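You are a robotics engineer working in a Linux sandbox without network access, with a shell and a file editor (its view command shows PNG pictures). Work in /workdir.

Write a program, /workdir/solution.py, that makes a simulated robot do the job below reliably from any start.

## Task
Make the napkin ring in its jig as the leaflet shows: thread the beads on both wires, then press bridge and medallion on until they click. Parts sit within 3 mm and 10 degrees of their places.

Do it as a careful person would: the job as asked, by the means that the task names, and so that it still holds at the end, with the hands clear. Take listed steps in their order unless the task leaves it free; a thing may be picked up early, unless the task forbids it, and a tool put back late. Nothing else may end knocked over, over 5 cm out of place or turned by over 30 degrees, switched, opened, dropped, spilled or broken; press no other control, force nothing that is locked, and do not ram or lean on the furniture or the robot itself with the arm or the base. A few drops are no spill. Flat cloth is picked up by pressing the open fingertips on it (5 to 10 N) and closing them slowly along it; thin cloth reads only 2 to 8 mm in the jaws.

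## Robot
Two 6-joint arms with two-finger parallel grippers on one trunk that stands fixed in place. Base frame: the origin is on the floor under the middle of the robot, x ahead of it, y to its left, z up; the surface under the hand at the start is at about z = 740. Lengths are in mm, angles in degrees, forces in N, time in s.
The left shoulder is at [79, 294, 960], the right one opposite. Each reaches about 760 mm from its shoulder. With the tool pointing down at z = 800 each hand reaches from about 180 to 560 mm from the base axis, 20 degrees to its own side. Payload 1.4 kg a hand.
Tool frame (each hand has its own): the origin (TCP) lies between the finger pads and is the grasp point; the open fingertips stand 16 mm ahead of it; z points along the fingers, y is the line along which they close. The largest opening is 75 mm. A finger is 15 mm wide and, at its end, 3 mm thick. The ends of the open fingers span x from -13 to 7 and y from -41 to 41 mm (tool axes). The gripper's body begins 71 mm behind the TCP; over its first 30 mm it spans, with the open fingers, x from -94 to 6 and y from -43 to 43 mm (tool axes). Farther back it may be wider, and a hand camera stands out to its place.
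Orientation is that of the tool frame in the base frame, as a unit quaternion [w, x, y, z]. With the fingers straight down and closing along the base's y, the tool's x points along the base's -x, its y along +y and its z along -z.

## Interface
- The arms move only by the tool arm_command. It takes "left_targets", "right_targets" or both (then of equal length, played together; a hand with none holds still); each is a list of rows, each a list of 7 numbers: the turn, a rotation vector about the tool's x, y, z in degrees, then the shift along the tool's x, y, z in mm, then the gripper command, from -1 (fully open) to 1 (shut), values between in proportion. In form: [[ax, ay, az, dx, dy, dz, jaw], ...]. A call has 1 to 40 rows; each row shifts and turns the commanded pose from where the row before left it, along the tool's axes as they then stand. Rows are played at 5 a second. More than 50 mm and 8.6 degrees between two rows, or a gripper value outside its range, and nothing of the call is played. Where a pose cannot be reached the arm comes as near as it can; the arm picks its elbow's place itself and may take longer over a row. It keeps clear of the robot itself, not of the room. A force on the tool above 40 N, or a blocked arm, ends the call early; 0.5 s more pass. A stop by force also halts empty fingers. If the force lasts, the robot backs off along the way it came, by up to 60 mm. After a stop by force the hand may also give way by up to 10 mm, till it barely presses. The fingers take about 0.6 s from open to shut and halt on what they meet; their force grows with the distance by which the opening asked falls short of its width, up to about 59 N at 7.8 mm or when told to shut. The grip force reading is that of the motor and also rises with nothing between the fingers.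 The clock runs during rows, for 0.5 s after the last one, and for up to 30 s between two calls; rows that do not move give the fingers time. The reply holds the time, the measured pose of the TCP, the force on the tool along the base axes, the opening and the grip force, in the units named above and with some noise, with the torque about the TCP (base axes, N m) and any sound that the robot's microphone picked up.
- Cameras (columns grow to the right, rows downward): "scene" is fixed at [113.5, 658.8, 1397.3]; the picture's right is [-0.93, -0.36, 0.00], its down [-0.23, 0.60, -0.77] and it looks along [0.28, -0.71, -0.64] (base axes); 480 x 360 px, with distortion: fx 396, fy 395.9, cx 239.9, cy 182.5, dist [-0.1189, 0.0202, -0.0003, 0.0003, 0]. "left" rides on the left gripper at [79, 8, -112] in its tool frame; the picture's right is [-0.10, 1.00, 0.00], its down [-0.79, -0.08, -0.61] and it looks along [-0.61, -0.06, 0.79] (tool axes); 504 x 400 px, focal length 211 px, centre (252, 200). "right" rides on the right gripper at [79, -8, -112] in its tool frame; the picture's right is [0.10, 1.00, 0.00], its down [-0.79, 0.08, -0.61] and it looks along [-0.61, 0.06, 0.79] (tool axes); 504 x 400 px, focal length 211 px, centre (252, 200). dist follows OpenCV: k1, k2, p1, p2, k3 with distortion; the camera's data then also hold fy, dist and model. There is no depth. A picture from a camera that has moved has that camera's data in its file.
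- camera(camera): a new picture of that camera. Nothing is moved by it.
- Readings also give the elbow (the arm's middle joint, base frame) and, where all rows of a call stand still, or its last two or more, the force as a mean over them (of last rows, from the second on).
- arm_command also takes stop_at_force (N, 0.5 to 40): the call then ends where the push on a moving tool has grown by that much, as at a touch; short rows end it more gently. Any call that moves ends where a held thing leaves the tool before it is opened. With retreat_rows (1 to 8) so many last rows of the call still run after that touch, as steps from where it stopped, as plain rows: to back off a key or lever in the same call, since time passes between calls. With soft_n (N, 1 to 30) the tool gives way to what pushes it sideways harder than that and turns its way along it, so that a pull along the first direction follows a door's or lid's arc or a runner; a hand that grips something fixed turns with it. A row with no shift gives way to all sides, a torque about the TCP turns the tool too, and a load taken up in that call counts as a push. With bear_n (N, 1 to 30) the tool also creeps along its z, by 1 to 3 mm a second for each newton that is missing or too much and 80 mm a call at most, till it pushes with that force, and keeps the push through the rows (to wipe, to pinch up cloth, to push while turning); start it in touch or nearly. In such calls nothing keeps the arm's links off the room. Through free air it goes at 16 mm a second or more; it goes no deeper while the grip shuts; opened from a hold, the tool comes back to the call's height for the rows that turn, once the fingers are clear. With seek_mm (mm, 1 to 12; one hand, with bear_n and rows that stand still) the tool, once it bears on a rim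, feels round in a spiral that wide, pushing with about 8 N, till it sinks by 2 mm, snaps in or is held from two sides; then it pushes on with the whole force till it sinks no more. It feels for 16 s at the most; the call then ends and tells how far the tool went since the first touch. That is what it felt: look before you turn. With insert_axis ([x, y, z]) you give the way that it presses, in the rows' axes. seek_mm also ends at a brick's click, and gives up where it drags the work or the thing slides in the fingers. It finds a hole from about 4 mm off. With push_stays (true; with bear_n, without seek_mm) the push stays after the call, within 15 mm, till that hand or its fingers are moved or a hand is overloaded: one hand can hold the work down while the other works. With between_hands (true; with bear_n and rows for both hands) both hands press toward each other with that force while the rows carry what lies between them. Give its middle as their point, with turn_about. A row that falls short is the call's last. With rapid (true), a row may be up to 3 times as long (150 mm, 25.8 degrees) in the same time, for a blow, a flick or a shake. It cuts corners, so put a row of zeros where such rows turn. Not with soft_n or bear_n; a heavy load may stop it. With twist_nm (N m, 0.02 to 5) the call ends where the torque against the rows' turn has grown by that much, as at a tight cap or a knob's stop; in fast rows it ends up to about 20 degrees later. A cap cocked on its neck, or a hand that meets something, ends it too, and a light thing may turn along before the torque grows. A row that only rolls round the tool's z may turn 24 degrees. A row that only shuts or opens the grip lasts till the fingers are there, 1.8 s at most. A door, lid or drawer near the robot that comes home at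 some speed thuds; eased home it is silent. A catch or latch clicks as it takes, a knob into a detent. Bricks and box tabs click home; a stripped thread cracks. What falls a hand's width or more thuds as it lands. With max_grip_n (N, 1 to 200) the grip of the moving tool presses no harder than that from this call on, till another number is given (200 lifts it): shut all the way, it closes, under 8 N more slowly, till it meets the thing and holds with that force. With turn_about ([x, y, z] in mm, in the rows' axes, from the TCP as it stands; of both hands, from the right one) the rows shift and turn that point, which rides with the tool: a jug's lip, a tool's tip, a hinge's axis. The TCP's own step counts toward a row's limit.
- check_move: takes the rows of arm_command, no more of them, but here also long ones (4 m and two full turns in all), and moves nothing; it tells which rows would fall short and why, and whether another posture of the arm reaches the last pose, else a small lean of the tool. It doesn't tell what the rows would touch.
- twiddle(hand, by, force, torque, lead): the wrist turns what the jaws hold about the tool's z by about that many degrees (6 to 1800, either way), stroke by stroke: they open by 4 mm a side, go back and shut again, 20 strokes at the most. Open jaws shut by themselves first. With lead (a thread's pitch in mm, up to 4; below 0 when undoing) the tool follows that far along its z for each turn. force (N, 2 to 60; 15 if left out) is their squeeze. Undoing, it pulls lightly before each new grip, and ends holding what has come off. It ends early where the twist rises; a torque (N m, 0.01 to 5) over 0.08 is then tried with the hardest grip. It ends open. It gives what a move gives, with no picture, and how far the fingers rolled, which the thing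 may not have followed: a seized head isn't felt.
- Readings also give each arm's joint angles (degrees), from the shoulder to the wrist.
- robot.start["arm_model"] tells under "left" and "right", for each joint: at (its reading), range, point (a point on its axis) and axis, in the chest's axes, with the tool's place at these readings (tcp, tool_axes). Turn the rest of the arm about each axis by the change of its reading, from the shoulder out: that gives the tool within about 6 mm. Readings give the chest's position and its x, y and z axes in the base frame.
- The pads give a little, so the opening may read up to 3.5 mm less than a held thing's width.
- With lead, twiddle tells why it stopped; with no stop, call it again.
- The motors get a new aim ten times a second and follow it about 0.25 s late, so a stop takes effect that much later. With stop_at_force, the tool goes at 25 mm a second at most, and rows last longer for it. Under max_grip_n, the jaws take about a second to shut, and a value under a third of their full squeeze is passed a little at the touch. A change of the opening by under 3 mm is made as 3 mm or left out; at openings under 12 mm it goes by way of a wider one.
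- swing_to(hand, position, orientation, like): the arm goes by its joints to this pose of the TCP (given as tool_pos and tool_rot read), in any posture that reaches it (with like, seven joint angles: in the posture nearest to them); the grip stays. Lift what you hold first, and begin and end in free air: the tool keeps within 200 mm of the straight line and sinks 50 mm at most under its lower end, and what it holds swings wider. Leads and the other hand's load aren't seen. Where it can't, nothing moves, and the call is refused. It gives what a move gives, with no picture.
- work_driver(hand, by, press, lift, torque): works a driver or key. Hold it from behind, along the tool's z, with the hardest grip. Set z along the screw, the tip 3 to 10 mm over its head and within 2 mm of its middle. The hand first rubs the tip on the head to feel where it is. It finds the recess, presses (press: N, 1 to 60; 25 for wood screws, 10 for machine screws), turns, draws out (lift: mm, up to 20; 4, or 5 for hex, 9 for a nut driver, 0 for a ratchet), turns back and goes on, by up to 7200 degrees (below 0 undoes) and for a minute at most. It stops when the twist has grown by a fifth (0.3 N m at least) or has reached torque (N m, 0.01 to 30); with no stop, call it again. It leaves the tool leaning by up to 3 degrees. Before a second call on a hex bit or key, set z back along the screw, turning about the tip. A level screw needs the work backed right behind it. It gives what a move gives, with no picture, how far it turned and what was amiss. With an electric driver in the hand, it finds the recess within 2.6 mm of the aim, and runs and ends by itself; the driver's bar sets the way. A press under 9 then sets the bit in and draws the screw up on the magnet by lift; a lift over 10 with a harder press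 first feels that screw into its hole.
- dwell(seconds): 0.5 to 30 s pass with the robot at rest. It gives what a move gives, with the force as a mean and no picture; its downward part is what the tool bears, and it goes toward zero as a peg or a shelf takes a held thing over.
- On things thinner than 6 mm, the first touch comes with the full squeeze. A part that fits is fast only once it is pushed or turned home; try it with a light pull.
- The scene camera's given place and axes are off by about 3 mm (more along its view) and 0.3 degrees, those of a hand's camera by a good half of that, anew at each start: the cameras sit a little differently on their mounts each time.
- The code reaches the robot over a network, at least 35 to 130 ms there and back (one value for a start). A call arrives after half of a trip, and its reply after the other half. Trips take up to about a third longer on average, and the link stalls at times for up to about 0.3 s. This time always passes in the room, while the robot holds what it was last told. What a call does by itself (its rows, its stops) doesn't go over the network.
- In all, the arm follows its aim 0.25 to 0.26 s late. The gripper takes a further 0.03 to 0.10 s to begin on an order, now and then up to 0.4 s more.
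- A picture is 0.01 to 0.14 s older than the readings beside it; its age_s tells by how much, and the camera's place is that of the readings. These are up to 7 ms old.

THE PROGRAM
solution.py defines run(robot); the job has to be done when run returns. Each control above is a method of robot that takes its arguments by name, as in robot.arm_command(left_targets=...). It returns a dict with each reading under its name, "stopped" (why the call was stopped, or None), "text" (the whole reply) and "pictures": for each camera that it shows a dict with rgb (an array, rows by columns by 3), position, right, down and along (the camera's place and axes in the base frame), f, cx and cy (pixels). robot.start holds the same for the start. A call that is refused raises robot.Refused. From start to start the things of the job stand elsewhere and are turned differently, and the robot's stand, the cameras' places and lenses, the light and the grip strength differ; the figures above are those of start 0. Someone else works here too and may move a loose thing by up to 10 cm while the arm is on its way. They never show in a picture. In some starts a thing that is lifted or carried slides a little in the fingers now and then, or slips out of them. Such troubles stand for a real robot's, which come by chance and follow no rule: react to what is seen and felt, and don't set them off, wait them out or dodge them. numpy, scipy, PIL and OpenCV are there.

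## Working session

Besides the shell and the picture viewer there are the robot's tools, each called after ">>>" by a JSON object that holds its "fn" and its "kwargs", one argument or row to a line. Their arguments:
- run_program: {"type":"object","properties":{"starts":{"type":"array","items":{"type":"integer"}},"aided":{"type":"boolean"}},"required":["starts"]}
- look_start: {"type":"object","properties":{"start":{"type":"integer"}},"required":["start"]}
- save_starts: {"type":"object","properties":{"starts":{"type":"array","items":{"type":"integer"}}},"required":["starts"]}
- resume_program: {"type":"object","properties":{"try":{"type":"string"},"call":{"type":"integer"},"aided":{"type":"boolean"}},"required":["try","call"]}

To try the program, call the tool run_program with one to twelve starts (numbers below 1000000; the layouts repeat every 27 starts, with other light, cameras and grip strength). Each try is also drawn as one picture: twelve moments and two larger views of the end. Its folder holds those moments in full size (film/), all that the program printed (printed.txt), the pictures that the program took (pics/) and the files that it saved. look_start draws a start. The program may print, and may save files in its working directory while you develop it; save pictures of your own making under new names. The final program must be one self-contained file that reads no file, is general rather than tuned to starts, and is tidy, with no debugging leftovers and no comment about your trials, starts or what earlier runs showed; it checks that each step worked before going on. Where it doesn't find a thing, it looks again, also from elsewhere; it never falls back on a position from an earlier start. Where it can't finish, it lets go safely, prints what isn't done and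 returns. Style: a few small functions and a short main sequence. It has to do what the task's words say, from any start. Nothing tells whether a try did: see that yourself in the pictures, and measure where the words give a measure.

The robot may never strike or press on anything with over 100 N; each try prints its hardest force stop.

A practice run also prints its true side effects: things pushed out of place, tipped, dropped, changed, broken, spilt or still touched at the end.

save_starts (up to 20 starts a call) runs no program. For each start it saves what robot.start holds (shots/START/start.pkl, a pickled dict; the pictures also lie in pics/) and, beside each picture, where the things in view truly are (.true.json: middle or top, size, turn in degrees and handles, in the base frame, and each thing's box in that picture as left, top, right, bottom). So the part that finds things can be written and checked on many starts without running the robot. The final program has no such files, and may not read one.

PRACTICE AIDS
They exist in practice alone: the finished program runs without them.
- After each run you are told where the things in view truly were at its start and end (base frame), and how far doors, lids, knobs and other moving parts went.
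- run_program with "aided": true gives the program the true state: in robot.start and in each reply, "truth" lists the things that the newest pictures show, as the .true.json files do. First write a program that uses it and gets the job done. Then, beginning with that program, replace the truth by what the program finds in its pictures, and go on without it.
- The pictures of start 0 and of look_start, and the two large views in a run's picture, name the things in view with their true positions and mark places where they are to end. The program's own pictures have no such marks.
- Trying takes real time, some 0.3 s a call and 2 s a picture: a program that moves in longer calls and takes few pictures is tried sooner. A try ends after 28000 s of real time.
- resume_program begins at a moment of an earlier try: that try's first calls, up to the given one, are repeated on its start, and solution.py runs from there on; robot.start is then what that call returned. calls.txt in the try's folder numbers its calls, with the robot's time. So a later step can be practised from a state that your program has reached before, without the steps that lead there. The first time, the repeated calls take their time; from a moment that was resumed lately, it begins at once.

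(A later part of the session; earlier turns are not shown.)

```bash
cd /workdir && ls . src dev runs | head -120 && wc -l src/*.py
```

```text
.:
dev
pics
runs
shots
solution.py
src
start0
v

dev:
E.pkl
base.py
dev
edge.py
lib.py
mk.sh
off.py
runs
t1.py
t10.py
t2.py
t2b.py
t3.py
t4.py
t5.py
t6.py
t7.py
t8.py
t9.py
t_parts.py
tail_log.py
v
view.py
x1.py
x2.py
x_common.py

runs:
003_start1
004_start0
005_start0
005_start11
005_start7
006_start0
007_start0
008_start1
008_start10
008_start12
008_start13
008_start2
008_start22
008_start25
008_start26
008_start3
009_start1
010_start1
011_start1

src:
10_head.py
20_kin.py
25_hand.py
30_picture.py
35_parts.py
36_find.py
40_model.py
50_arm.py
60_plan.py
70_bench.py
80_job.py
  103 src/10_head.py
   31 src/20_kin.py
   49 src/25_hand.py
  168 src/30_picture.py
  183 src/35_parts.py
   89 src/36_find.py
   79 src/40_model.py
   82 src/50_arm.py
  117 src/60_plan.py
  117 src/70_bench.py
  154 src/80_job.py
 1172 total
```

```bash
cd /workdir && cat src/10_head.py src/20_kin.py src/25_hand.py src/30_picture.py
```

```text
"""Make the napkin ring: thread the beads, then press the bridge and the medallion on.

All places are in the jig's frame (origin on the table under the jig's middle, y along
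the ring's frame, z up; mm and degrees). Each arm learns its own errors from every
picture in which it sees the jig, so that its true place is known in that frame.
"""
import collections
import functools
import itertools

import cv2
import numpy as np
from numpy.linalg import inv, norm
from scipy.linalg import block_diag
from scipy.spatial.transform import Rotation

TABLE_Z = 740.0
JIG = (-30.0, 30.0, -60.0, 60.0, 16.0)  # boxes: x from, x to, y from, y to, height
BOARDS = [(-118.0, 118.0, 102.3, 198.2, 10.0), (-84.9, 84.9, -198.2, -102.7, 10.0)]
BOARD_CHAMFER = 1.7
STUDS = ([(x - 1.5, x + 1.5, y - 1.5, y + 1.5, 15.0) for x in (-96, -48, 0, 48, 96) for y in (126, 174)]
         + [(-68.0, -42.0, y - 4.0, y + 4.0, 16.0) for y in (-132, -168)] + [(31.5, 36.5, -152.5, -147.5, 15.0)])
TABLE_FRONT = -222.0
WIRE_Y = (30.0, -30.0)
WIRE_FOOT, WIRE_TOP = 18.0, 79.0
BEAD_ORDER = ("white", "blue", "white", "gold")
BEADS = {"white": (8.5, 7.0), "blue": (8.5, 7.0), "gold": (7.5, 5.5), "green": (8.5, 7.0)}  # radius, half height
UP = np.array([0.0, 0.0, 1.0])


class Trouble(Exception):
    """A step did not work out."""


# ---------------------------------------------------------------- poses

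def pose(position=(0, 0, 0), rotation=np.eye(3)):
    result = np.eye(4)
    result[:3, :3], result[:3, 3] = rotation, position
    return result


def shift(x=0.0, y=0.0, z=0.0):
    return pose((x, y, z))


def turn(axis, degrees):
    i, j = {"x": (1, 2), "y": (2, 0), "z": (0, 1)}[axis]
    c, s = np.cos(np.radians(degrees)), np.sin(np.radians(degrees))
    result = np.eye(4)
    result[i, i], result[i, j], result[j, i], result[j, j] = c, -s, s, c
    return result


def apply(frame, points):
    return np.asarray(points) @ frame[:3, :3].T + frame[:3, 3]


def motion(step, centre=(0, 0, 0)):
    """The motion that turns by step[3:] about centre and shifts by step[:3]."""
    rotation = Rotation.from_rotvec(step[3:], degrees=True).as_matrix()
    return pose(step[:3] + (centre - rotation @ centre), rotation)


def step_of(frame, centre=(0, 0, 0)):
    turned = Rotation.from_matrix(frame[:3, :3]).as_rotvec(degrees=True)
    return np.r_[apply(frame, centre) - centre, turned]


def unit(vectors):
    return vectors / (norm(vectors, axis=-1, keepdims=True) + 1e-12)


def angle(a, b):
    return np.degrees(np.arccos(np.clip(unit(a) @ unit(b), -1, 1)))


def heading(vector):
    return np.degrees(np.arctan2(vector[1], vector[0]))


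def ramp(values, low, high):
    return np.clip((values - low) / (high - low), 0, 1)


def level_at(x, y):
    """The height of table, board or jig."""
    level = np.zeros(np.shape(x))
    for x0, x1, y0, y1, top in [JIG, *BOARDS]:
        level = np.where((x > x0) & (x < x1) & (y > y0) & (y < y1), top, level)
    return level


def grid(xs, ys, z=0.0):
    x, y = np.meshgrid(xs, ys, indexing="ij")
    return np.dstack([x, y, np.full(x.shape, z)])


def pointing(yaw, pitch, lean=0.0):
    """A tool that points down, swung forward by pitch and sideways by lean."""
    return turn("z", yaw) @ turn("y", -pitch) @ turn("x", lean) @ turn("y", 180)


# ---------------------------------------------------------------- the arms' kinematics

SHOULDER, UPPER_ARM, FOREARM, WRIST, ELBOW_BEND = 20.0, 264.0, 252.25, 74.0, 13.76
WRIST_IN_TOOL = np.array([-44.0, 0.0, -166.3])
JOINT_LOW = np.array([-140.0, -80.0, 27.0, -85.0, -84.0, -115.0])
JOINT_HIGH = np.array([140.0, 113.0, 168.0, 85.0, 84.0, 115.0])


def links(q):
    """Shoulder, elbow, both wrist joints and tool, from the foot of the arm."""
    shoulder = turn("z", q[0]) @ shift(x=SHOULDER) @ turn("y", q[1])
    elbow = shoulder @ shift(z=UPPER_ARM) @ turn("y", q[2] - ELBOW_BEND)
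    wrist = elbow @ shift(z=FOREARM) @ turn("y", q[3] + ELBOW_BEND)
    hand = wrist @ shift(z=WRIST) @ turn("x", q[4]) @ turn("z", q[5])
    return [shoulder, elbow, wrist, hand, hand @ shift(*-WRIST_IN_TOOL)]


def solve_joints(tool):
    """The joints that put the tool, or each of many, there; the elbow is straight if it is too far."""
    axes = tool[..., :3, :3]
    x, y, z = np.moveaxis(tool[..., :3, 3] + axes @ WRIST_IN_TOOL, -1, 0)
    swing = np.arctan2(y, x)
    c, s = np.cos(swing)[..., None], np.sin(swing)[..., None]
    ahead, aside = c * axes[..., 0, :] + s * axes[..., 1, :], c * axes[..., 1, :] - s * axes[..., 0, :]
    pitch = np.arctan2(ahead[..., 2], axes[..., 2, 2]) % (2 * np.pi)
    out, up = np.hypot(x, y) - SHOULDER - WRIST * np.sin(pitch), z - WRIST * np.cos(pitch)
    bend = np.arccos(np.clip((out ** 2 + up ** 2 - UPPER_ARM ** 2 - FOREARM ** 2) / (2 * UPPER_ARM * FOREARM), -1, 1))
    lift = np.arctan2(out, up) - np.arctan2(FOREARM * np.sin(bend), UPPER_ARM + FOREARM * np.cos(bend))
    joints = np.stack([swing, lift, bend, pitch - lift - bend, -np.arcsin(np.clip(aside[..., 2], -1, 1)),
                       np.arctan2(aside[..., 0], aside[..., 1])], -1)
    return np.degrees(joints) + [0, 0, ELBOW_BEND, -ELBOW_BEND, 0, 0]
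# ---------------------------------------------------------------- the hand's shape (tool frame)

FULL_OPENING = 75.0
FINGER_FRONT = 6.5
FINGER = [(16, -7, 2.7), (1, -20, 5.4), (-12, -32, 8.0), (-41, -57, 20.0), (-60, -94, 27.0)]  # z, back, thick
PALM = (-94.0, 8.0, -62.0, 62.0, -150.0, -58.0)
WRIST_BOX = (-86.0, -2.0, -42.0, 42.0, -230.0, -150.0)
CAMERA_BOX = (-26.0, 26.0, -24.0, 24.0, -28.0, 2.0)  # in the camera's axes
FINGER_OUTLINE = [  # as the hand's camera sees it: x, y beyond the pad, z; and which way is out
    ([(6.5, 1.8, 16), (6.5, 4.6, 1), (6.5, 6.9, -12), (6.5, 19.1, -41)], (0, 1, 0)),
    ([(6.5, 0, 15.5), (-5.1, 0, 15.5), (-17.9, 0, 1), (-31.9, 0, -21)], (-0.3, -1, 0.3))]


def corners(x0, x1, y0, y1, z0, z1):
    return np.array(list(itertools.product((x0, x1), (y0, y1), (z0, z1))), float)


def hand_hulls(opening):
    """Corners of convex pieces that make up both fingers and the palm."""
    hulls = [corners(*PALM)]
    for side in (-1, 1):
        rings = [corners(back, FINGER_FRONT, side * opening / 2, side * (opening / 2 + thick), z, z)
                 for z, back, thick in FINGER]
        hulls += [np.r_[a, b] for a, b in zip(rings, rings[1:])]
    return hulls


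def box_points(box, spacing):
    axes = [np.linspace(low, high, int((high - low) / spacing) + 2) for low, high in zip(box[::2], box[1::2])]
    points = np.unique(list(itertools.product(*axes)), axis=0)
    return points[((points == box[::2]) | (points == box[1::2])).any(1)]


@functools.lru_cache(maxsize=None)
def finger_points(opening, lowest, highest, spacing):
    """Points on both fingers between two heights."""
    heights, backs, thicks = np.array(FINGER[::-1]).T
    return np.concatenate([
        box_points((np.interp(z, heights, backs), FINGER_FRONT, opening / 2,
                    opening / 2 + np.interp(z, heights, thicks), z, z), spacing) * (1, side, 1)
        for z in np.linspace(lowest, highest, int((highest - lowest) / spacing) + 2) for side in (-1, 1)])


def finger_edges(opening):
    rows = []
    for side, (line, out) in itertools.product((-1, 1), FINGER_OUTLINE):
        points = (np.array(line) + (0, opening / 2, 0)) * (1, side, 1)
        rows += [edge(a, b, np.multiply(out, (1, side, 1)), 1, 2.5) for a, b in zip(points, points[1:])]
    return np.concatenate(rows)
# ---------------------------------------------------------------- pictures

class Picture:
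    """A hand camera's picture. Its pose and what the hand hides are set by the arm."""

    def __init__(self, shot):
        self.rgb = cv2.GaussianBlur(shot["rgb"].astype(np.float32), (0, 0), 0.6)
        self.log = np.log(self.rgb + 8)
        self.light = self.rgb[..., 0] + self.rgb[..., 1]
        self.focal = shot["f"]
        self.middle = np.array([shot["cx"], shot["cy"]]) - 0.5
        self.size = np.array(self.light.shape[::-1])
        self.hidden = np.zeros(self.light.shape, np.uint8)
        self.pose = np.eye(4)

    @property
    def eye(self):
        return self.pose[:3, 3]

    def depth(self, points):
        return (points - self.eye) @ self.pose[:3, 2]

    def project(self, points):
        local = (points - self.eye) @ self.pose[:3, :3]
        return local[..., :2] / np.maximum(local[..., 2:], 1.0) * self.focal + self.middle

    def at(self, image, points):
        return sample(image, self.project(points))

    def shows(self, points):
        pixels = self.project(points)
        inside = ((pixels > 3) & (pixels < self.size - 4)).all(-1) & (self.depth(points) > 20)
        return inside & (sample(self.hidden, pixels) == 0)

    def hide(self, corners, margin=2):
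        ahead = corners[self.depth(corners) > 5]
        if len(ahead) > 2:
            hull = cv2.convexHull(np.round(self.project(ahead)).astype(np.int32))
            cv2.fillConvexPoly(self.hidden, hull, 1)
            cv2.polylines(self.hidden, [hull], True, 1, 2 * margin + 1)

    def sort_colours(self):
        """Measure colours against the table's wood, and how far each pixel looks like a part."""
        table = grid(np.arange(-210, 150, 10), np.arange(-250, 250, 10))
        table = table[self.shows(table) & (level_at(table[..., 0], table[..., 1]) == 0)]
        wood = np.median(self.at(self.log, table) if len(table) > 30 else self.log[self.hidden == 0], 0)
        self.red, green, blue = np.moveaxis(self.log - wood, 2, 0)
        self.cool = blue - self.red
        self.brass = green - self.red - 0.42 * self.cool
        self.odd = np.minimum(np.hypot(self.cool, 4 * self.brass), 0.8)
        greenish, bluish = ramp(self.brass, 0.18, 0.24), ramp(self.cool, 0.7, 0.85)
        self.like = {
            "white": ramp(self.cool, 0.25, 0.4) * (1 - bluish) * (1 - greenish) * ramp(self.red, -0.6, -0.3),
            "blue": bluish * (1 - ramp(self.brass, -0.08, -0.02)),
            "gold": ramp(self.brass, 0.05, 0.09) * (1 - greenish) * (1 - ramp(self.cool, 0.45, 0.6)),
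            "green": greenish * ramp(self.cool, 0.3, 0.45)}

    def misses(self, points, found, across, centre, reach):
        """How far edges miss, the slopes of that for a motion about centre, and their weights."""
        pixels = self.project(points)
        miss = np.sum((found - pixels) * across, 1)
        normal = np.c_[across, -np.sum((pixels - self.middle) * across, 1) / self.focal]
        normal = normal @ self.pose[:3, :3].T * self.focal / self.depth(points)[:, None]
        slopes = np.c_[normal, np.radians(np.cross(points - centre, normal))]
        return miss, slopes, (1 + (miss / max(0.3, reach / 8)) ** 2) ** -1.5 / 0.6 ** 2


def sample(image, pixels):
    flat = np.asarray(pixels, np.float32).reshape(-1, 2)
    padded = np.zeros((len(flat) // 512 + 1, 512, 2), np.float32)
    padded.reshape(-1, 2)[:len(flat)] = flat
    values = cv2.remap(image, padded, None, cv2.INTER_LINEAR, borderMode=cv2.BORDER_REPLICATE)
    return values.reshape(-1, *image.shape[2:])[:len(flat)].reshape(pixels.shape[:-1] + image.shape[2:])


def peaks(score):
    """Place (between the columns) and height of each row's highest peak; 0 at its ends."""
    k = score[:, 1:-1].argmax(1) + 1
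    before, top, after = (score[np.arange(len(k)), k + i] for i in (-1, 0, 1))
    place = k + np.clip((before - after) / (2 * (before - 2 * top + after) - 1e-9), -1, 1)
    return place, top * (top >= np.maximum(before, after))


def edge(start, end, outward, kind, spacing=4.0):
    """Rows of point, direction, outward and kind (1 or -1: brighter or darker out; 0: a wire)."""
    start, end = np.array(start, float), np.array(end, float)
    count = max(2, int(norm(end - start) / spacing))
    points = start + (end - start) * (np.arange(count)[:, None] + 0.5) / count
    return np.c_[points, np.tile([*unit(end - start), *outward, kind], (count, 1))]


def match_edges(picture, edges, reach):
    """Where the picture has the edges: their points, the pixels found and the normals."""
    edges = edges[picture.shows(edges[:, :3])]
    points, kind = edges[:, :3], edges[:, 9:]
    pixels = picture.project(points)
    along = unit(picture.project(points + edges[:, 3:6]) - pixels)
    across = along[:, ::-1] * [1, -1]
    across *= np.sign(np.sum((picture.project(points + edges[:, 6:9]) - pixels) * across, 1))[:, None]
    steps = np.arange(-reach - 3, reach + 3.1, 0.5)
    strip = pixels[:, None] + across[:, None] * steps[:, None] + np.multiply.outer([-1.5, 0, 1.5], along)[:, :, None]
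    light = sample(picture.light, strip).mean(0)
    yellow = sample(picture.log[..., 1] - picture.log[..., 2], strip).mean(0)
    slope = kind * (light[:, 8:-4] - light[:, 4:-8]) / (light.mean(1, keepdims=True) + 20)
    ridge = (yellow[:, 5:-7] + yellow[:, 6:-6] + yellow[:, 7:-5]) / 3 - (yellow[:, 12:] + yellow[:, :-12]) / 2
    place, strength = peaks(np.where(kind == 0, ridge, slope))
    found = pixels + across * (0.5 * place - reach)[:, None]
    good = strength > 0.05
    return points[good], found[good], across[good], len(edges)


def fit_camera(picture, start, edges_from, spread, reaches, step=np.zeros(6)):
    """Move the camera from start, which is known within spread, till the edges match.

    Returns the share of the edges that match, the step taken and the spread that is left.
    """
    picture.pose, left, share = motion(step, start[:3, 3]) @ start, spread, 0.0
    for reach in reaches:
        points, found, across, count = match_edges(picture, edges_from(picture.eye), reach)
        if len(points) < 12:
            break
        for _ in range(3):
            miss, slopes, weights = picture.misses(points, found, across, picture.eye, reach)
            left = inv(inv(spread) + slopes.T * weights @ slopes)
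            step = left @ (slopes.T * weights @ (slopes @ step - miss))
            picture.pose = motion(step, start[:3, 3]) @ start
        share = np.sum(abs(miss) < 0.5) / max(count, 40)
    return share, step, left


def jig_edges(eye):
    """The edges of jig, boards and frame as they look from there."""
    rows = []
    for box in [JIG, *BOARDS]:
        x0, x1, y0, y1, top = box
        for a, b, out in [((x0, y0), (x0, y1), (-1, 0, 0)), ((x1, y0), (x1, y1), (1, 0, 0)),
                          ((x0, y0), (x1, y0), (0, -1, 0)), ((x0, y1), (x1, y1), (0, 1, 0))]:
            facing = (eye - (*a, 0)) @ out
            if box is not JIG:
                rows.append(edge((*a, top - BOARD_CHAMFER), (*b, top - BOARD_CHAMFER), out, -1))
            elif facing < 0:
                rows.append(edge((*a, top), (*b, top), out, 1))
            elif facing * top / norm(eye - (*a, 0)) ** 2 > 0.015:
                rows += [edge((*a, 0), (*b, 0), out, 1), edge((*a, top), (*b, top), out, -1)]
    for y in WIRE_Y:
        out = unit(np.cross(eye - (0, y, 0), UP))
        rows.append(edge((0, y, JIG[4] + 6), (0, y, WIRE_TOP - 3), out, 0))
    return np.concatenate(rows)


def jig_guesses(picture):
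    """Camera steps that lay the dark jig and the light boards on their places, best first."""
    cell, start = 3.0, picture.pose
    plane = grid(np.arange(-90, 91) * cell, np.arange(-130, 131) * cell, 10.0)
    level = level_at(plane[..., 0], plane[..., 1])
    pattern = np.where(level == JIG[4], -1.0, 0.4 * (level > 0)).astype(np.float32)
    pattern = cv2.GaussianBlur(pattern, (0, 0), 1) - cv2.GaussianBlur(pattern, (0, 0), 6)
    guesses = []
    for tilt in itertools.product((-4, 0, 4), (-4, 0, 4), (-6, -2, 2, 6)):
        picture.pose = motion(np.r_[0, 0, 0, tilt], start[:3, 3]) @ start
        seen = picture.shows(plane).astype(np.float32)
        tones = picture.at(picture.log[..., 0], plane) * seen
        around = cv2.GaussianBlur(tones, (0, 0), 6) / (cv2.GaussianBlur(seen, (0, 0), 6) + 1e-3)
        score = cv2.matchTemplate(np.clip(tones - around, -0.4, 0.4) * seen, pattern[42:-42, 56:-56], cv2.TM_CCORR)
        i, j = np.unravel_index(score.argmax(), score.shape)
        guesses.append((score.max(), np.r_[(42 - i) * cell, (56 - j) * cell, 0, tilt]))
    picture.pose = start
    return [step for _, step in sorted(guesses, key=lambda guess: -guess[0])[:6]]
```

```bash
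cd /workdir && cat src/35_parts.py src/36_find.py src/40_model.py src/50_arm.py
```

```text
# ---------------------------------------------------------------- the parts

JAR = [(20.6, 0), (19, 2), (17.5, 2), (17, 7.5), (12, 7.5), (10.8, 8), (7.5, 13.5), (2.5, 16.5), (-2, 17),
       (-8, 15.5), (-14, 12), (-17.5, 9), (-20.5, 9)]  # half the jar on the medallion, lid toward +x
PEG_MIDDLE = 8.2
FACE_RADIUS, MEDALLION_HEIGHT = 27.2, 12.0


def lathe(profile, count=48):
    turns = np.arange(count) * 2 * np.pi / count
    return np.concatenate([np.c_[r * np.cos(turns), r * np.sin(turns), np.full(count, z)] for r, z in profile])


def shapes(kind):
    """Convex pieces of a part. Its z is up as it is built in; the medallion's origin is in its face."""
    if kind in BEADS:
        radius, half = BEADS[kind]
        return [lathe([(np.sqrt(radius ** 2 - z ** 2), z) for z in np.linspace(-half, half, 11)])]
    if kind == "bridge":
        sleeve = lathe([(6, -5), (6, 5)])
        return [sleeve + (30, 0, 0), sleeve - (30, 0, 0), corners(-25, 25, -4.5, 4.5, -4.5, 4.5),
                lathe([(2, 4.5), (2, 11)], 12)]
    return [lathe([(28, 0), (28, -5)]), lathe([(7, -5), (7, -MEDALLION_HEIGHT)])]


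class Part:
    def __init__(self, kind, place):
        self.kind, self.pose, self.pieces = kind, place, shapes(kind)
        self.views = []

    @property
    def middle(self):
        return self.pose[:3, 3]

    def placed_pieces(self):
        return [apply(self.pose, piece) for piece in self.pieces]

    def rest(self):
        """Lower or raise it onto what is under its middle."""
        lowest = np.concatenate(self.placed_pieces())[:, 2].min()
        self.pose = shift(z=float(level_at(*self.middle[:2])) - lowest) @ self.pose


def outline(picture, pieces):
    """Points on the outline of convex pieces as the picture sees them, and its normals."""
    flats = [picture.project(piece).astype(np.float32) for piece in pieces]
    hulls = [cv2.convexHull(flat, returnPoints=False)[:, 0] for flat in flats]
    points, normals = [], []
    for k, (piece, flat, hull) in enumerate(zip(pieces, flats, hulls)):
        ring = np.r_[hull, hull[0]]
        run = np.r_[0, np.cumsum(norm(np.diff(flat[ring], axis=0), axis=1))]
        stops = np.linspace(0, run[-1], int(np.clip(run[-1] / 2.5, 8, 80)), endpoint=False)
        spots = np.column_stack([np.interp(stops, run, column) for column in piece[ring].T])
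        pixels = picture.project(spots)
        across = unit(np.roll(pixels, -1, 0) - np.roll(pixels, 1, 0))[:, ::-1] * [1, -1]
        free = [all(cv2.pointPolygonTest(flats[j][hulls[j]], tuple(map(float, pixel)), True) < -1
                    for j in range(len(pieces)) if j != k) for pixel in pixels + across]
        points.append(spots[free])
        normals.append(across[free])
    return np.concatenate(points), np.concatenate(normals)


def in_sight(picture, points):
    """Which points neither the hand, the ring, a board nor the jig hides."""
    way = points[:, None] + unit(picture.eye - points)[:, None] * np.arange(3, 30, 3)[:, None]
    return picture.shows(points) & (way[..., 2] + 1 > level_at(way[..., 0], way[..., 1])).all(1)


def match_outline(picture, part, reach):
    """The part's outline (in its own frame), the pixels found for it, the normals and their count."""
    face = part.kind == "medallion"
    points, across = outline(picture, [apply(part.pose, lathe([(FACE_RADIUS, 0)]))] if face else part.placed_pieces())
    seen = in_sight(picture, points)
    points, across = points[seen], across[seen]
    pixels = picture.project(points)
    strip = pixels[:, None] + across[:, None] * np.arange(-reach - 1.5, reach + 1.6, 0.5)[:, None]
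    values = sample(np.minimum(picture.cool, 0.6) if face else picture.odd, strip)
    place, strength = peaks(values[:, :-6] + values[:, 1:-5] - values[:, 5:-1] - values[:, 6:])
    good = strength > 0.25
    found = pixels + across * (0.5 * place - reach)[:, None]
    return apply(inv(part.pose), points[good]), found[good], across[good], len(points)


def fit_part(part, pictures, doubt, reaches=(6, 4, 2.5, 2)):
    """Move the part, within that doubt, till its outline matches; the share that does, per picture.

    Blur swells or shrinks an outline, so each picture has an unknown for that as well.
    """
    start, step = part.pose, np.zeros(6 + len(pictures))
    doubt = np.diag(np.square(doubt)) if np.ndim(doubt) == 1 else doubt
    prior = block_diag(inv(doubt), 4 * np.eye(len(pictures)))
    for reach in reaches:
        matches = [match_outline(picture, part, reach) for picture in pictures]
        swells = np.repeat(np.eye(len(pictures)), [len(match[0]) for match in matches], axis=0)
        for _ in range(3):
            terms = [picture.misses(apply(part.pose, points), found - across * swell, across, part.middle, max(reach, 5))
                     for picture, swell, (points, found, across, _) in zip(pictures, step[6:], matches)]
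            miss, slopes, weights = (np.concatenate(column) for column in zip(*terms))
            slopes = np.c_[slopes, swells]
            step = np.linalg.solve(prior + slopes.T * weights @ slopes, slopes.T * weights @ (miss + slopes @ step))
            part.pose = motion(step[:6], start[:3, 3]) @ start
    return np.array([np.sum(abs(term[0]) < 1) / max(match[3], 12) for term, match in zip(terms, matches)])


def hole_axis(bead, pictures):
    """The line through the bead whose ends look darkest against the rings round them."""
    tilts = [(0, 0)] + [(tilt, yaw) for tilt in range(8, 91, 8)
                        for yaw in np.linspace(0, 360, int(45 * np.sin(np.radians(tilt))), endpoint=False)]
    frames = np.array([(turn("z", yaw) @ turn("y", tilt))[:3, :3] for tilt, yaw in tilts])
    half = BEADS[bead.kind][1]
    marks = np.r_[lathe([(1.0, half - 0.5)], 6), lathe([(4.2, half)], 12)]
    scores = np.zeros(len(frames))
    for picture, end in itertools.product(pictures, (1, -1)):
        points = bead.middle + end * marks @ frames.transpose(0, 2, 1)
        facing = end * frames[:, :, 2] @ unit(picture.eye - bead.middle)
        tones = picture.at(picture.log.mean(2), points)
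        darkness = np.percentile(tones[:, 6:], 25, axis=1) - tones[:, :6].mean(1)
        scores += np.clip(darkness, -0.3, 0.8) * ramp(facing, 0.15, 0.5) * picture.shows(points).all(1)
    bead.scores = scores
    return frames[scores.argmax()]


def fit_bead(bead, pictures):
    for doubt in (4, 2):
        fit_part(bead, pictures, [doubt, doubt, 1.5, 0.01, 0.01, 0.01])
        bead.pose = pose(bead.middle, hole_axis(bead, pictures))
    if angle(bead.pose[:3, 2], UP) < 28:
        bead.pose = pose(bead.middle)
    bead.rest()
    return fit_part(bead, pictures, [2, 2, 0.3, 0.01, 0.01, 0.01], (3, 2))


def fit_bridge(bridge, pictures):
    """Try it on either side and upright; the peg tells which is right."""
    start, tries = pose(bridge.middle) @ turn("z", heading(bridge.pose[:, 0])), []
    for roll in (90, -90, 0):
        bridge.pose = start @ turn("x", roll)
        bridge.rest()
        shares = fit_part(bridge, pictures, [4, 4, 4, 1.5, 1.5, 5], (8, 6, 4, 2.5, 2))
        peg = apply(bridge.pose, [(0, 0, PEG_MIDDLE - 0.7), (0, 0, PEG_MIDDLE + 0.7)])
        votes = [0.0]
        for picture in pictures:
            bar = cv2.convexHull(picture.project(bridge.placed_pieces()[2]).astype(np.float32))
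            if in_sight(picture, peg).all() and cv2.pointPolygonTest(bar, tuple(picture.project(peg[1])), True) < -1:
                votes.append(min(picture.at(picture.odd, peg).mean(), 0.5) - 0.27)
        tries.append((sum(votes) / len(pictures) * 3 + shares.mean(), bridge.pose, shares))
    bridge.tries = [round(t[0], 2) for t in tries]
    _, bridge.pose, shares = max(tries, key=lambda tried: tried[0])
    return shares


def jar_turn(medallion, pictures):
    """By how much the jar is turned on the medallion's face, and how well it matches."""
    radii, turns = np.arange(9.0, 24.0), np.radians(np.arange(360))
    spots = np.dstack([np.outer(radii, np.cos(turns)), np.outer(radii, np.sin(turns)), np.zeros((len(radii), 360))])
    jar = np.float32(JAR + [(x, -y) for x, y in JAR[::-1]])
    pattern = np.array([[cv2.pointPolygonTest(jar, (x, y), True) for x, y, _ in ring] for ring in spots])
    pattern = np.clip(pattern, -1, 1) * (pattern < 3.5)
    points = apply(medallion.pose, spots)
    seen = np.array([picture.shows(points) for picture in pictures])
    dark = np.sum([-picture.at(picture.red, points) for picture in pictures] * seen, 0) / np.maximum(seen.sum(0), 1)
    pattern, dark = (values - values.mean(1, keepdims=True) for values in (pattern, dark))
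    scores = np.fft.irfft(np.fft.rfft(dark) * np.fft.rfft(pattern).conj()).sum(0) / (norm(dark) * norm(pattern) + 1e-9)
    return int(scores.argmax()), scores.max()


def fit_medallion(medallion, pictures):
    """Try it flat and leaning to all sides, then find the jar's direction."""
    start, tries = medallion.middle, []
    for tilt, yaw in [(0, 0)] + [(25, yaw) for yaw in range(0, 360, 60)]:
        medallion.pose = pose(start) @ turn("z", yaw) @ turn("y", tilt)
        shares = fit_part(medallion, pictures, [8, 8, 8, 15, 15, 15], (16, 12, 8, 5, 3, 2))
        turned, match = jar_turn(medallion, pictures)
        tries.append((shares.mean() + match, medallion.pose @ turn("z", turned), shares * (match > 0.4)))
        medallion.match = match
        if shares.min() > 0.8 and match > 0.6:
            break
    _, medallion.pose, shares = max(tries, key=lambda tried: tried[0])
    return shares


def fit_any(part, pictures):
    return {"bridge": fit_bridge, "medallion": fit_medallion}.get(part.kind, fit_bead)(part, pictures)
# ---------------------------------------------------------------- finding the parts

CELL = 1.5
SEARCH = {  # how many places to try, the least score, the room that one takes
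    "medallion": (4, 0.28, 33), "bridge": (3, 0.35, 11), "green": (2, 0.4, 14),
    "blue": (3, 0.45, 14), "gold": (3, 0.35, 13), "white": (5, 0.58, 14)}


def plan_view(pictures, plane, height):
    """For each colour, the share of the pictures in which it shows at that height over the plane."""
    points = plane + (0, 0, height)
    weights = np.array([picture.shows(points) * (norm(points - picture.eye, axis=2) + 100) ** -2.0 * 1e5
                        for picture in pictures])
    return {colour: (np.sum(weights * [picture.at(picture.like[colour], points) for picture in pictures], 0)
                     / (weights.sum(0) + 0.1)).astype(np.float32) for colour in BEADS}


def contrast(image, length, width, gap, yaw=0.0):
    """The mean over a bar with round ends, less the mean over a band round it."""
    steps = np.arange(-int((length / 2 + gap + 5) / CELL), int((length / 2 + gap + 5) / CELL) + 1) * CELL
    spots = apply(turn("z", -yaw), grid(steps, steps))
    away = np.hypot(np.maximum(abs(spots[..., 0]) - (length - width) / 2, 0), spots[..., 1]) - width / 2
    inner, band = away < 0, (away > gap) & (away < gap + 5)
    return cv2.filter2D(image, -1, inner / inner.sum() - band / band.sum())


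def score_maps(pictures, plane, level):
    """How much each place looks like each kind of part, and the yaw of a bridge there."""
    scores, yaws = {kind: np.zeros(level.shape) for kind in SEARCH}, np.zeros(level.shape)
    for height in np.unique(level):
        here, like = level == height, plan_view(pictures, plane, height + 7)
        for lift in (12, 19):
            face = plan_view(pictures, plane, height + lift)
            disc = contrast(face["white"] + face["blue"] + 0.7 * face["gold"], 44, 44, 13)
            scores["medallion"] = np.maximum(scores["medallion"], disc * here)
        for yaw in range(0, 180, 6):
            bar = contrast(like["gold"] + 0.4 * like["white"], 66, 7, 7, yaw)
            better = here & (bar > scores["bridge"])
            scores["bridge"][better], yaws[better] = bar[better], yaw
        for colour in BEADS:
            scores[colour][here] = contrast(like[colour], 12, 12, 8)[here]
    return scores, yaws


def find_parts(pictures, leaflet, middle=(-10, 0), reach=(220, 290)):
    """The parts that the pictures show in that area, roughly placed, the clearest of a kind first."""
    plane = grid(*(np.arange(m - r, m + r, CELL) for m, r in zip(middle, reach)))
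    x, y = plane[..., 0], plane[..., 1]
    level = level_at(x, y)
    scores, yaws = score_maps(pictures, plane, level)
    parts, free = [], (x > TABLE_FRONT) & (x < np.polyval(leaflet, y) - 12)
    for kind, (tries, least, radius) in SEARCH.items():
        for _ in range(tries):
            best = np.unravel_index((scores[kind] * free).argmax(), level.shape)
            if not free[best] or scores[kind][best] < least:
                break
            part = Part(kind, pose(plane[best]) @ turn("z", yaws[best] * (kind == "bridge")))
            part.rest()
            part.score = scores[kind][best]
            if kind not in BEADS and not confirm(part, pictures):
                scores[kind][norm(plane - plane[best], axis=2) < 25] = 0
                continue
            parts.append(part)
            along, across, _ = apply(inv(part.pose), plane + (0, 0, part.middle[2])).T
            away = np.hypot(np.maximum(abs(along) - 30 * (kind == "bridge"), 0), across).T
            free &= away > radius + 10 * (level != level[best])
            if kind not in BEADS:
                break
    return parts


def confirm(part, pictures):
    """Fit the part to the nearest pictures that show it; True if most of them agree."""
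    views = sorted((picture for picture in pictures if picture.shows(part.middle)),
                   key=lambda picture: norm(picture.eye - part.middle))[:4]
    return len(views) > 0 and np.median(fit_any(part, views)) > 0.5


def find_leaflet(pictures):
    """The leaflet's foot as a line x = a y + b; it is the wide white thing behind the jig."""
    xs, ys = np.arange(110, 330, CELL), np.arange(-200, 240, CELL)
    white = cv2.blur(plan_view(pictures, grid(xs, ys), 0)["white"], (41, 3)) > 0.7
    white = cv2.morphologyEx(white.astype(np.uint8), cv2.MORPH_OPEN, np.ones((3, 61)))
    columns = np.flatnonzero(white.any(0))
    if len(columns) < 60:
        return np.array([0.0, 170.0])
    foot, across = xs[white.argmax(0)[columns]], ys[columns]
    slope = np.median((foot[40:] - foot[:-40]) / (across[40:] - across[:-40]))
    return np.array([slope, np.median(foot - slope * across)])
# ---------------------------------------------------------------- what each arm knows of itself

ARM_FOOT = {"left": shift(60, 300, 960), "right": shift(60, -300, 960)}
WORK_MIDDLE = shift(520, 0, TABLE_Z)
JOINT_DOUBT = [1.2, 1.2, 1.2, 2.5, 2.5, 2.5]
FOOT_DOUBT = [60, 80, 10, 0.5, 0.5, 1.5]
PLAY_DOUBT = [0.9, 0.9, 0.6, 0.15, 0.15, 0.15]
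MOUNT_DOUBT = [1.7, 1.7, 1.7, 0.2, 0.2, 0.2]


def tool_reading(reply, side):
    w, x, y, z = reply[side + "_tool_rot"]
    return pose(reply[side + "_tool_pos"], Rotation.from_quat([x, y, z, w]).as_matrix())


class ArmModel:
    """A Kalman filter for the errors of the joints, of the foot's pose and for the play."""

    def __init__(self, start, side):
        shot = start["pictures"][side]
        axes = Rotation.from_matrix(np.column_stack([shot["right"], shot["down"], shot["along"]]))
        self.mount = inv(tool_reading(start, side)) @ pose(shot["position"], axes.as_matrix())
        self.mount_spread = np.diag(np.square(MOUNT_DOUBT))
        self.foot = inv(WORK_MIDDLE) @ ARM_FOOT[side]
        self.errors = np.zeros(18)
        self.spread = np.diag(np.square(JOINT_DOUBT + FOOT_DOUBT + PLAY_DOUBT))
        self.last_joints = None

    def true_foot(self):
        return motion(self.errors[6:12]) @ self.foot

    def tool(self, joints, change=0.0):
        """Where the tool truly is when the joints read so."""
        errors = self.errors + change
        tool = motion(errors[6:12]) @ self.foot @ links(joints + errors[:6])[-1]
        return motion(errors[12:], tool[:3, 3]) @ tool

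    def joints(self, tool):
        """What the joints read when the tool, or each of many, is truly there."""
        tool, play = tool.copy(), motion(-self.errors[12:])
        tool[..., :3, :3] = play[:3, :3] @ tool[..., :3, :3]
        tool[..., :3, 3] += play[:3, 3]
        return solve_joints(inv(self.true_foot()) @ tool) - self.errors[:6]

    def learn_mount(self, picture, opening):
        share, _, left = fit_camera(picture, self.mount, lambda eye: finger_edges(opening),
                                    self.mount_spread, (5, 3, 2))
        if share > 0.6:
            self.mount, self.mount_spread = picture.pose, left + np.eye(6) * 1e-4

    def learn(self, picture, joints):
        """Set the picture's pose; True if the jig showed well enough to learn from it."""
        known = self.last_joints is not None
        if known:
            keep = np.r_[np.ones(12), np.full(6, np.exp(-norm(joints - self.last_joints) / 25))]
            self.errors, self.spread = self.errors * keep, self.spread * np.outer(keep, keep)
            self.spread[12:, 12:] += np.diag(np.square(PLAY_DOUBT) * (1 - keep[12:] ** 2) + 1e-3)
            self.last_joints = joints
        picture.pose = start = self.tool(joints) @ self.mount

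        def step_by(change):
            return step_of(self.tool(joints, change) @ self.mount @ inv(start), start[:3, 3])

        slopes = np.transpose([step_by(change * 0.01) / 0.01 for change in np.eye(18)])
        spread = slopes @ self.spread @ slopes.T
        guesses = [np.zeros(6)] if known else jig_guesses(picture)
        fits = [fit_camera(picture, start, jig_edges, spread, reaches, guess)
                for guess in guesses for reaches in ((14, 10, 7, 5, 3, 2), (5, 3, 2))]
        share, step, left = max(fits, key=lambda fit: fit[0])
        self.share = share
        if share < 0.55:
            picture.pose = start
            return False
        gain, change = self.spread @ slopes.T @ inv(spread), np.zeros(18)
        for _ in range(3):
            change += gain @ (step - step_by(change))
        self.errors, self.spread = self.errors + change, self.spread - gain @ (spread - left) @ gain.T
        self.last_joints, picture.pose = joints, self.tool(joints) @ self.mount
        return True
# ---------------------------------------------------------------- moving and looking

class Arm:
    """One arm with its hand and camera. Both arms share the robot's latest reply."""

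    def __init__(self, robot, side, latest):
        self.robot, self.side, self.latest = robot, side, latest
        self.sign = 1 if side == "left" else -1
        self.model = ArmModel(robot.start, side)
        self.body = np.r_[box_points(PALM, 13), box_points(WRIST_BOX, 20), apply(self.model.mount, box_points(CAMERA_BOX, 13))]
        self.asked_opening = FULL_OPENING
        self.clicks = 0

    def read(self, name):
        return self.latest[f"{self.side}_{name}"]

    @property
    def joints(self):
        return solve_joints(inv(ARM_FOOT[self.side]) @ tool_reading(self.latest, self.side))

    @property
    def tool(self):
        return self.model.tool(self.joints)

    def play(self, steps, **options):
        """Play rows of shift and turn; True unless the call was stopped."""
        jaw = 1 - 2 * self.asked_opening / FULL_OPENING
        rows = [[*map(float, step[3:]), *map(float, step[:3]), jaw] for step in steps]
        for first in range(0, len(rows), 40):
            reply = self.robot.arm_command(**{self.side + "_targets": rows[first:first + 40]}, **options)
            self.latest.update(reply)
            self.clicks += "click" in reply["text"]
            if reply["stopped"]:
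                return False
        return True

    def follow(self, path, **options):
        """Go through a list of joint readings."""
        tools = [links(self.joints)[-1]]
        for joints in path:
            tools += straight(tools[-1], links(joints)[-1], 40, 8)
        return self.play([step_of(inv(a) @ b) for a, b in zip(tools, tools[1:])], **options)

    def line(self, goal, stride=15.0, **options):
        return self.follow(self.model.joints(np.array(straight(self.tool, goal, stride))), **options)

    def nudge(self, offset, **options):
        """Shift the tool without turning it, in steps of 4 mm at most."""
        count = int(norm(offset) / 4) + 1
        return self.play([np.r_[offset @ self.tool[:3, :3] / count, 0, 0, 0]] * count, **options)

    def settle(self, point, target, tolerance=0.7, height_tolerance=1.5):
        """Correct for sag and friction till that point of the tool is at the target."""
        for _ in range(8):
            miss = target - apply(self.tool, point)
            if norm(miss[:2]) < tolerance and abs(miss[2]) < height_tolerance:
                break
            self.nudge(0.75 * miss)
        return target - apply(self.tool, point)

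    def grip(self, opening, **options):
        self.asked_opening = float(opening)
        self.play(np.zeros((2, 6)), **options)

    def look(self):
        picture = Picture(self.robot.camera(camera=self.side)["pictures"][self.side])
        opening = self.read("opening")
        if opening > FULL_OPENING - 2:
            self.model.learn_mount(picture, opening)
        picture.pose = self.model.mount
        for hull in hand_hulls(opening):
            picture.hide(hull, 1)
        picture.placed = self.model.learn(picture, self.joints)
        picture.sort_colours()
        return picture


def straight(start, goal, stride, degrees=5):
    """Poses along the straight way to the goal, at most a stride and so many degrees apart."""
    step = step_of(goal @ inv(start), start[:3, 3])
    count = int(max(norm(step[:3]) / stride, norm(step[3:]) / degrees)) + 1
    return [motion(step * k / count, start[:3, 3]) @ start for k in range(1, count + 1)]
```

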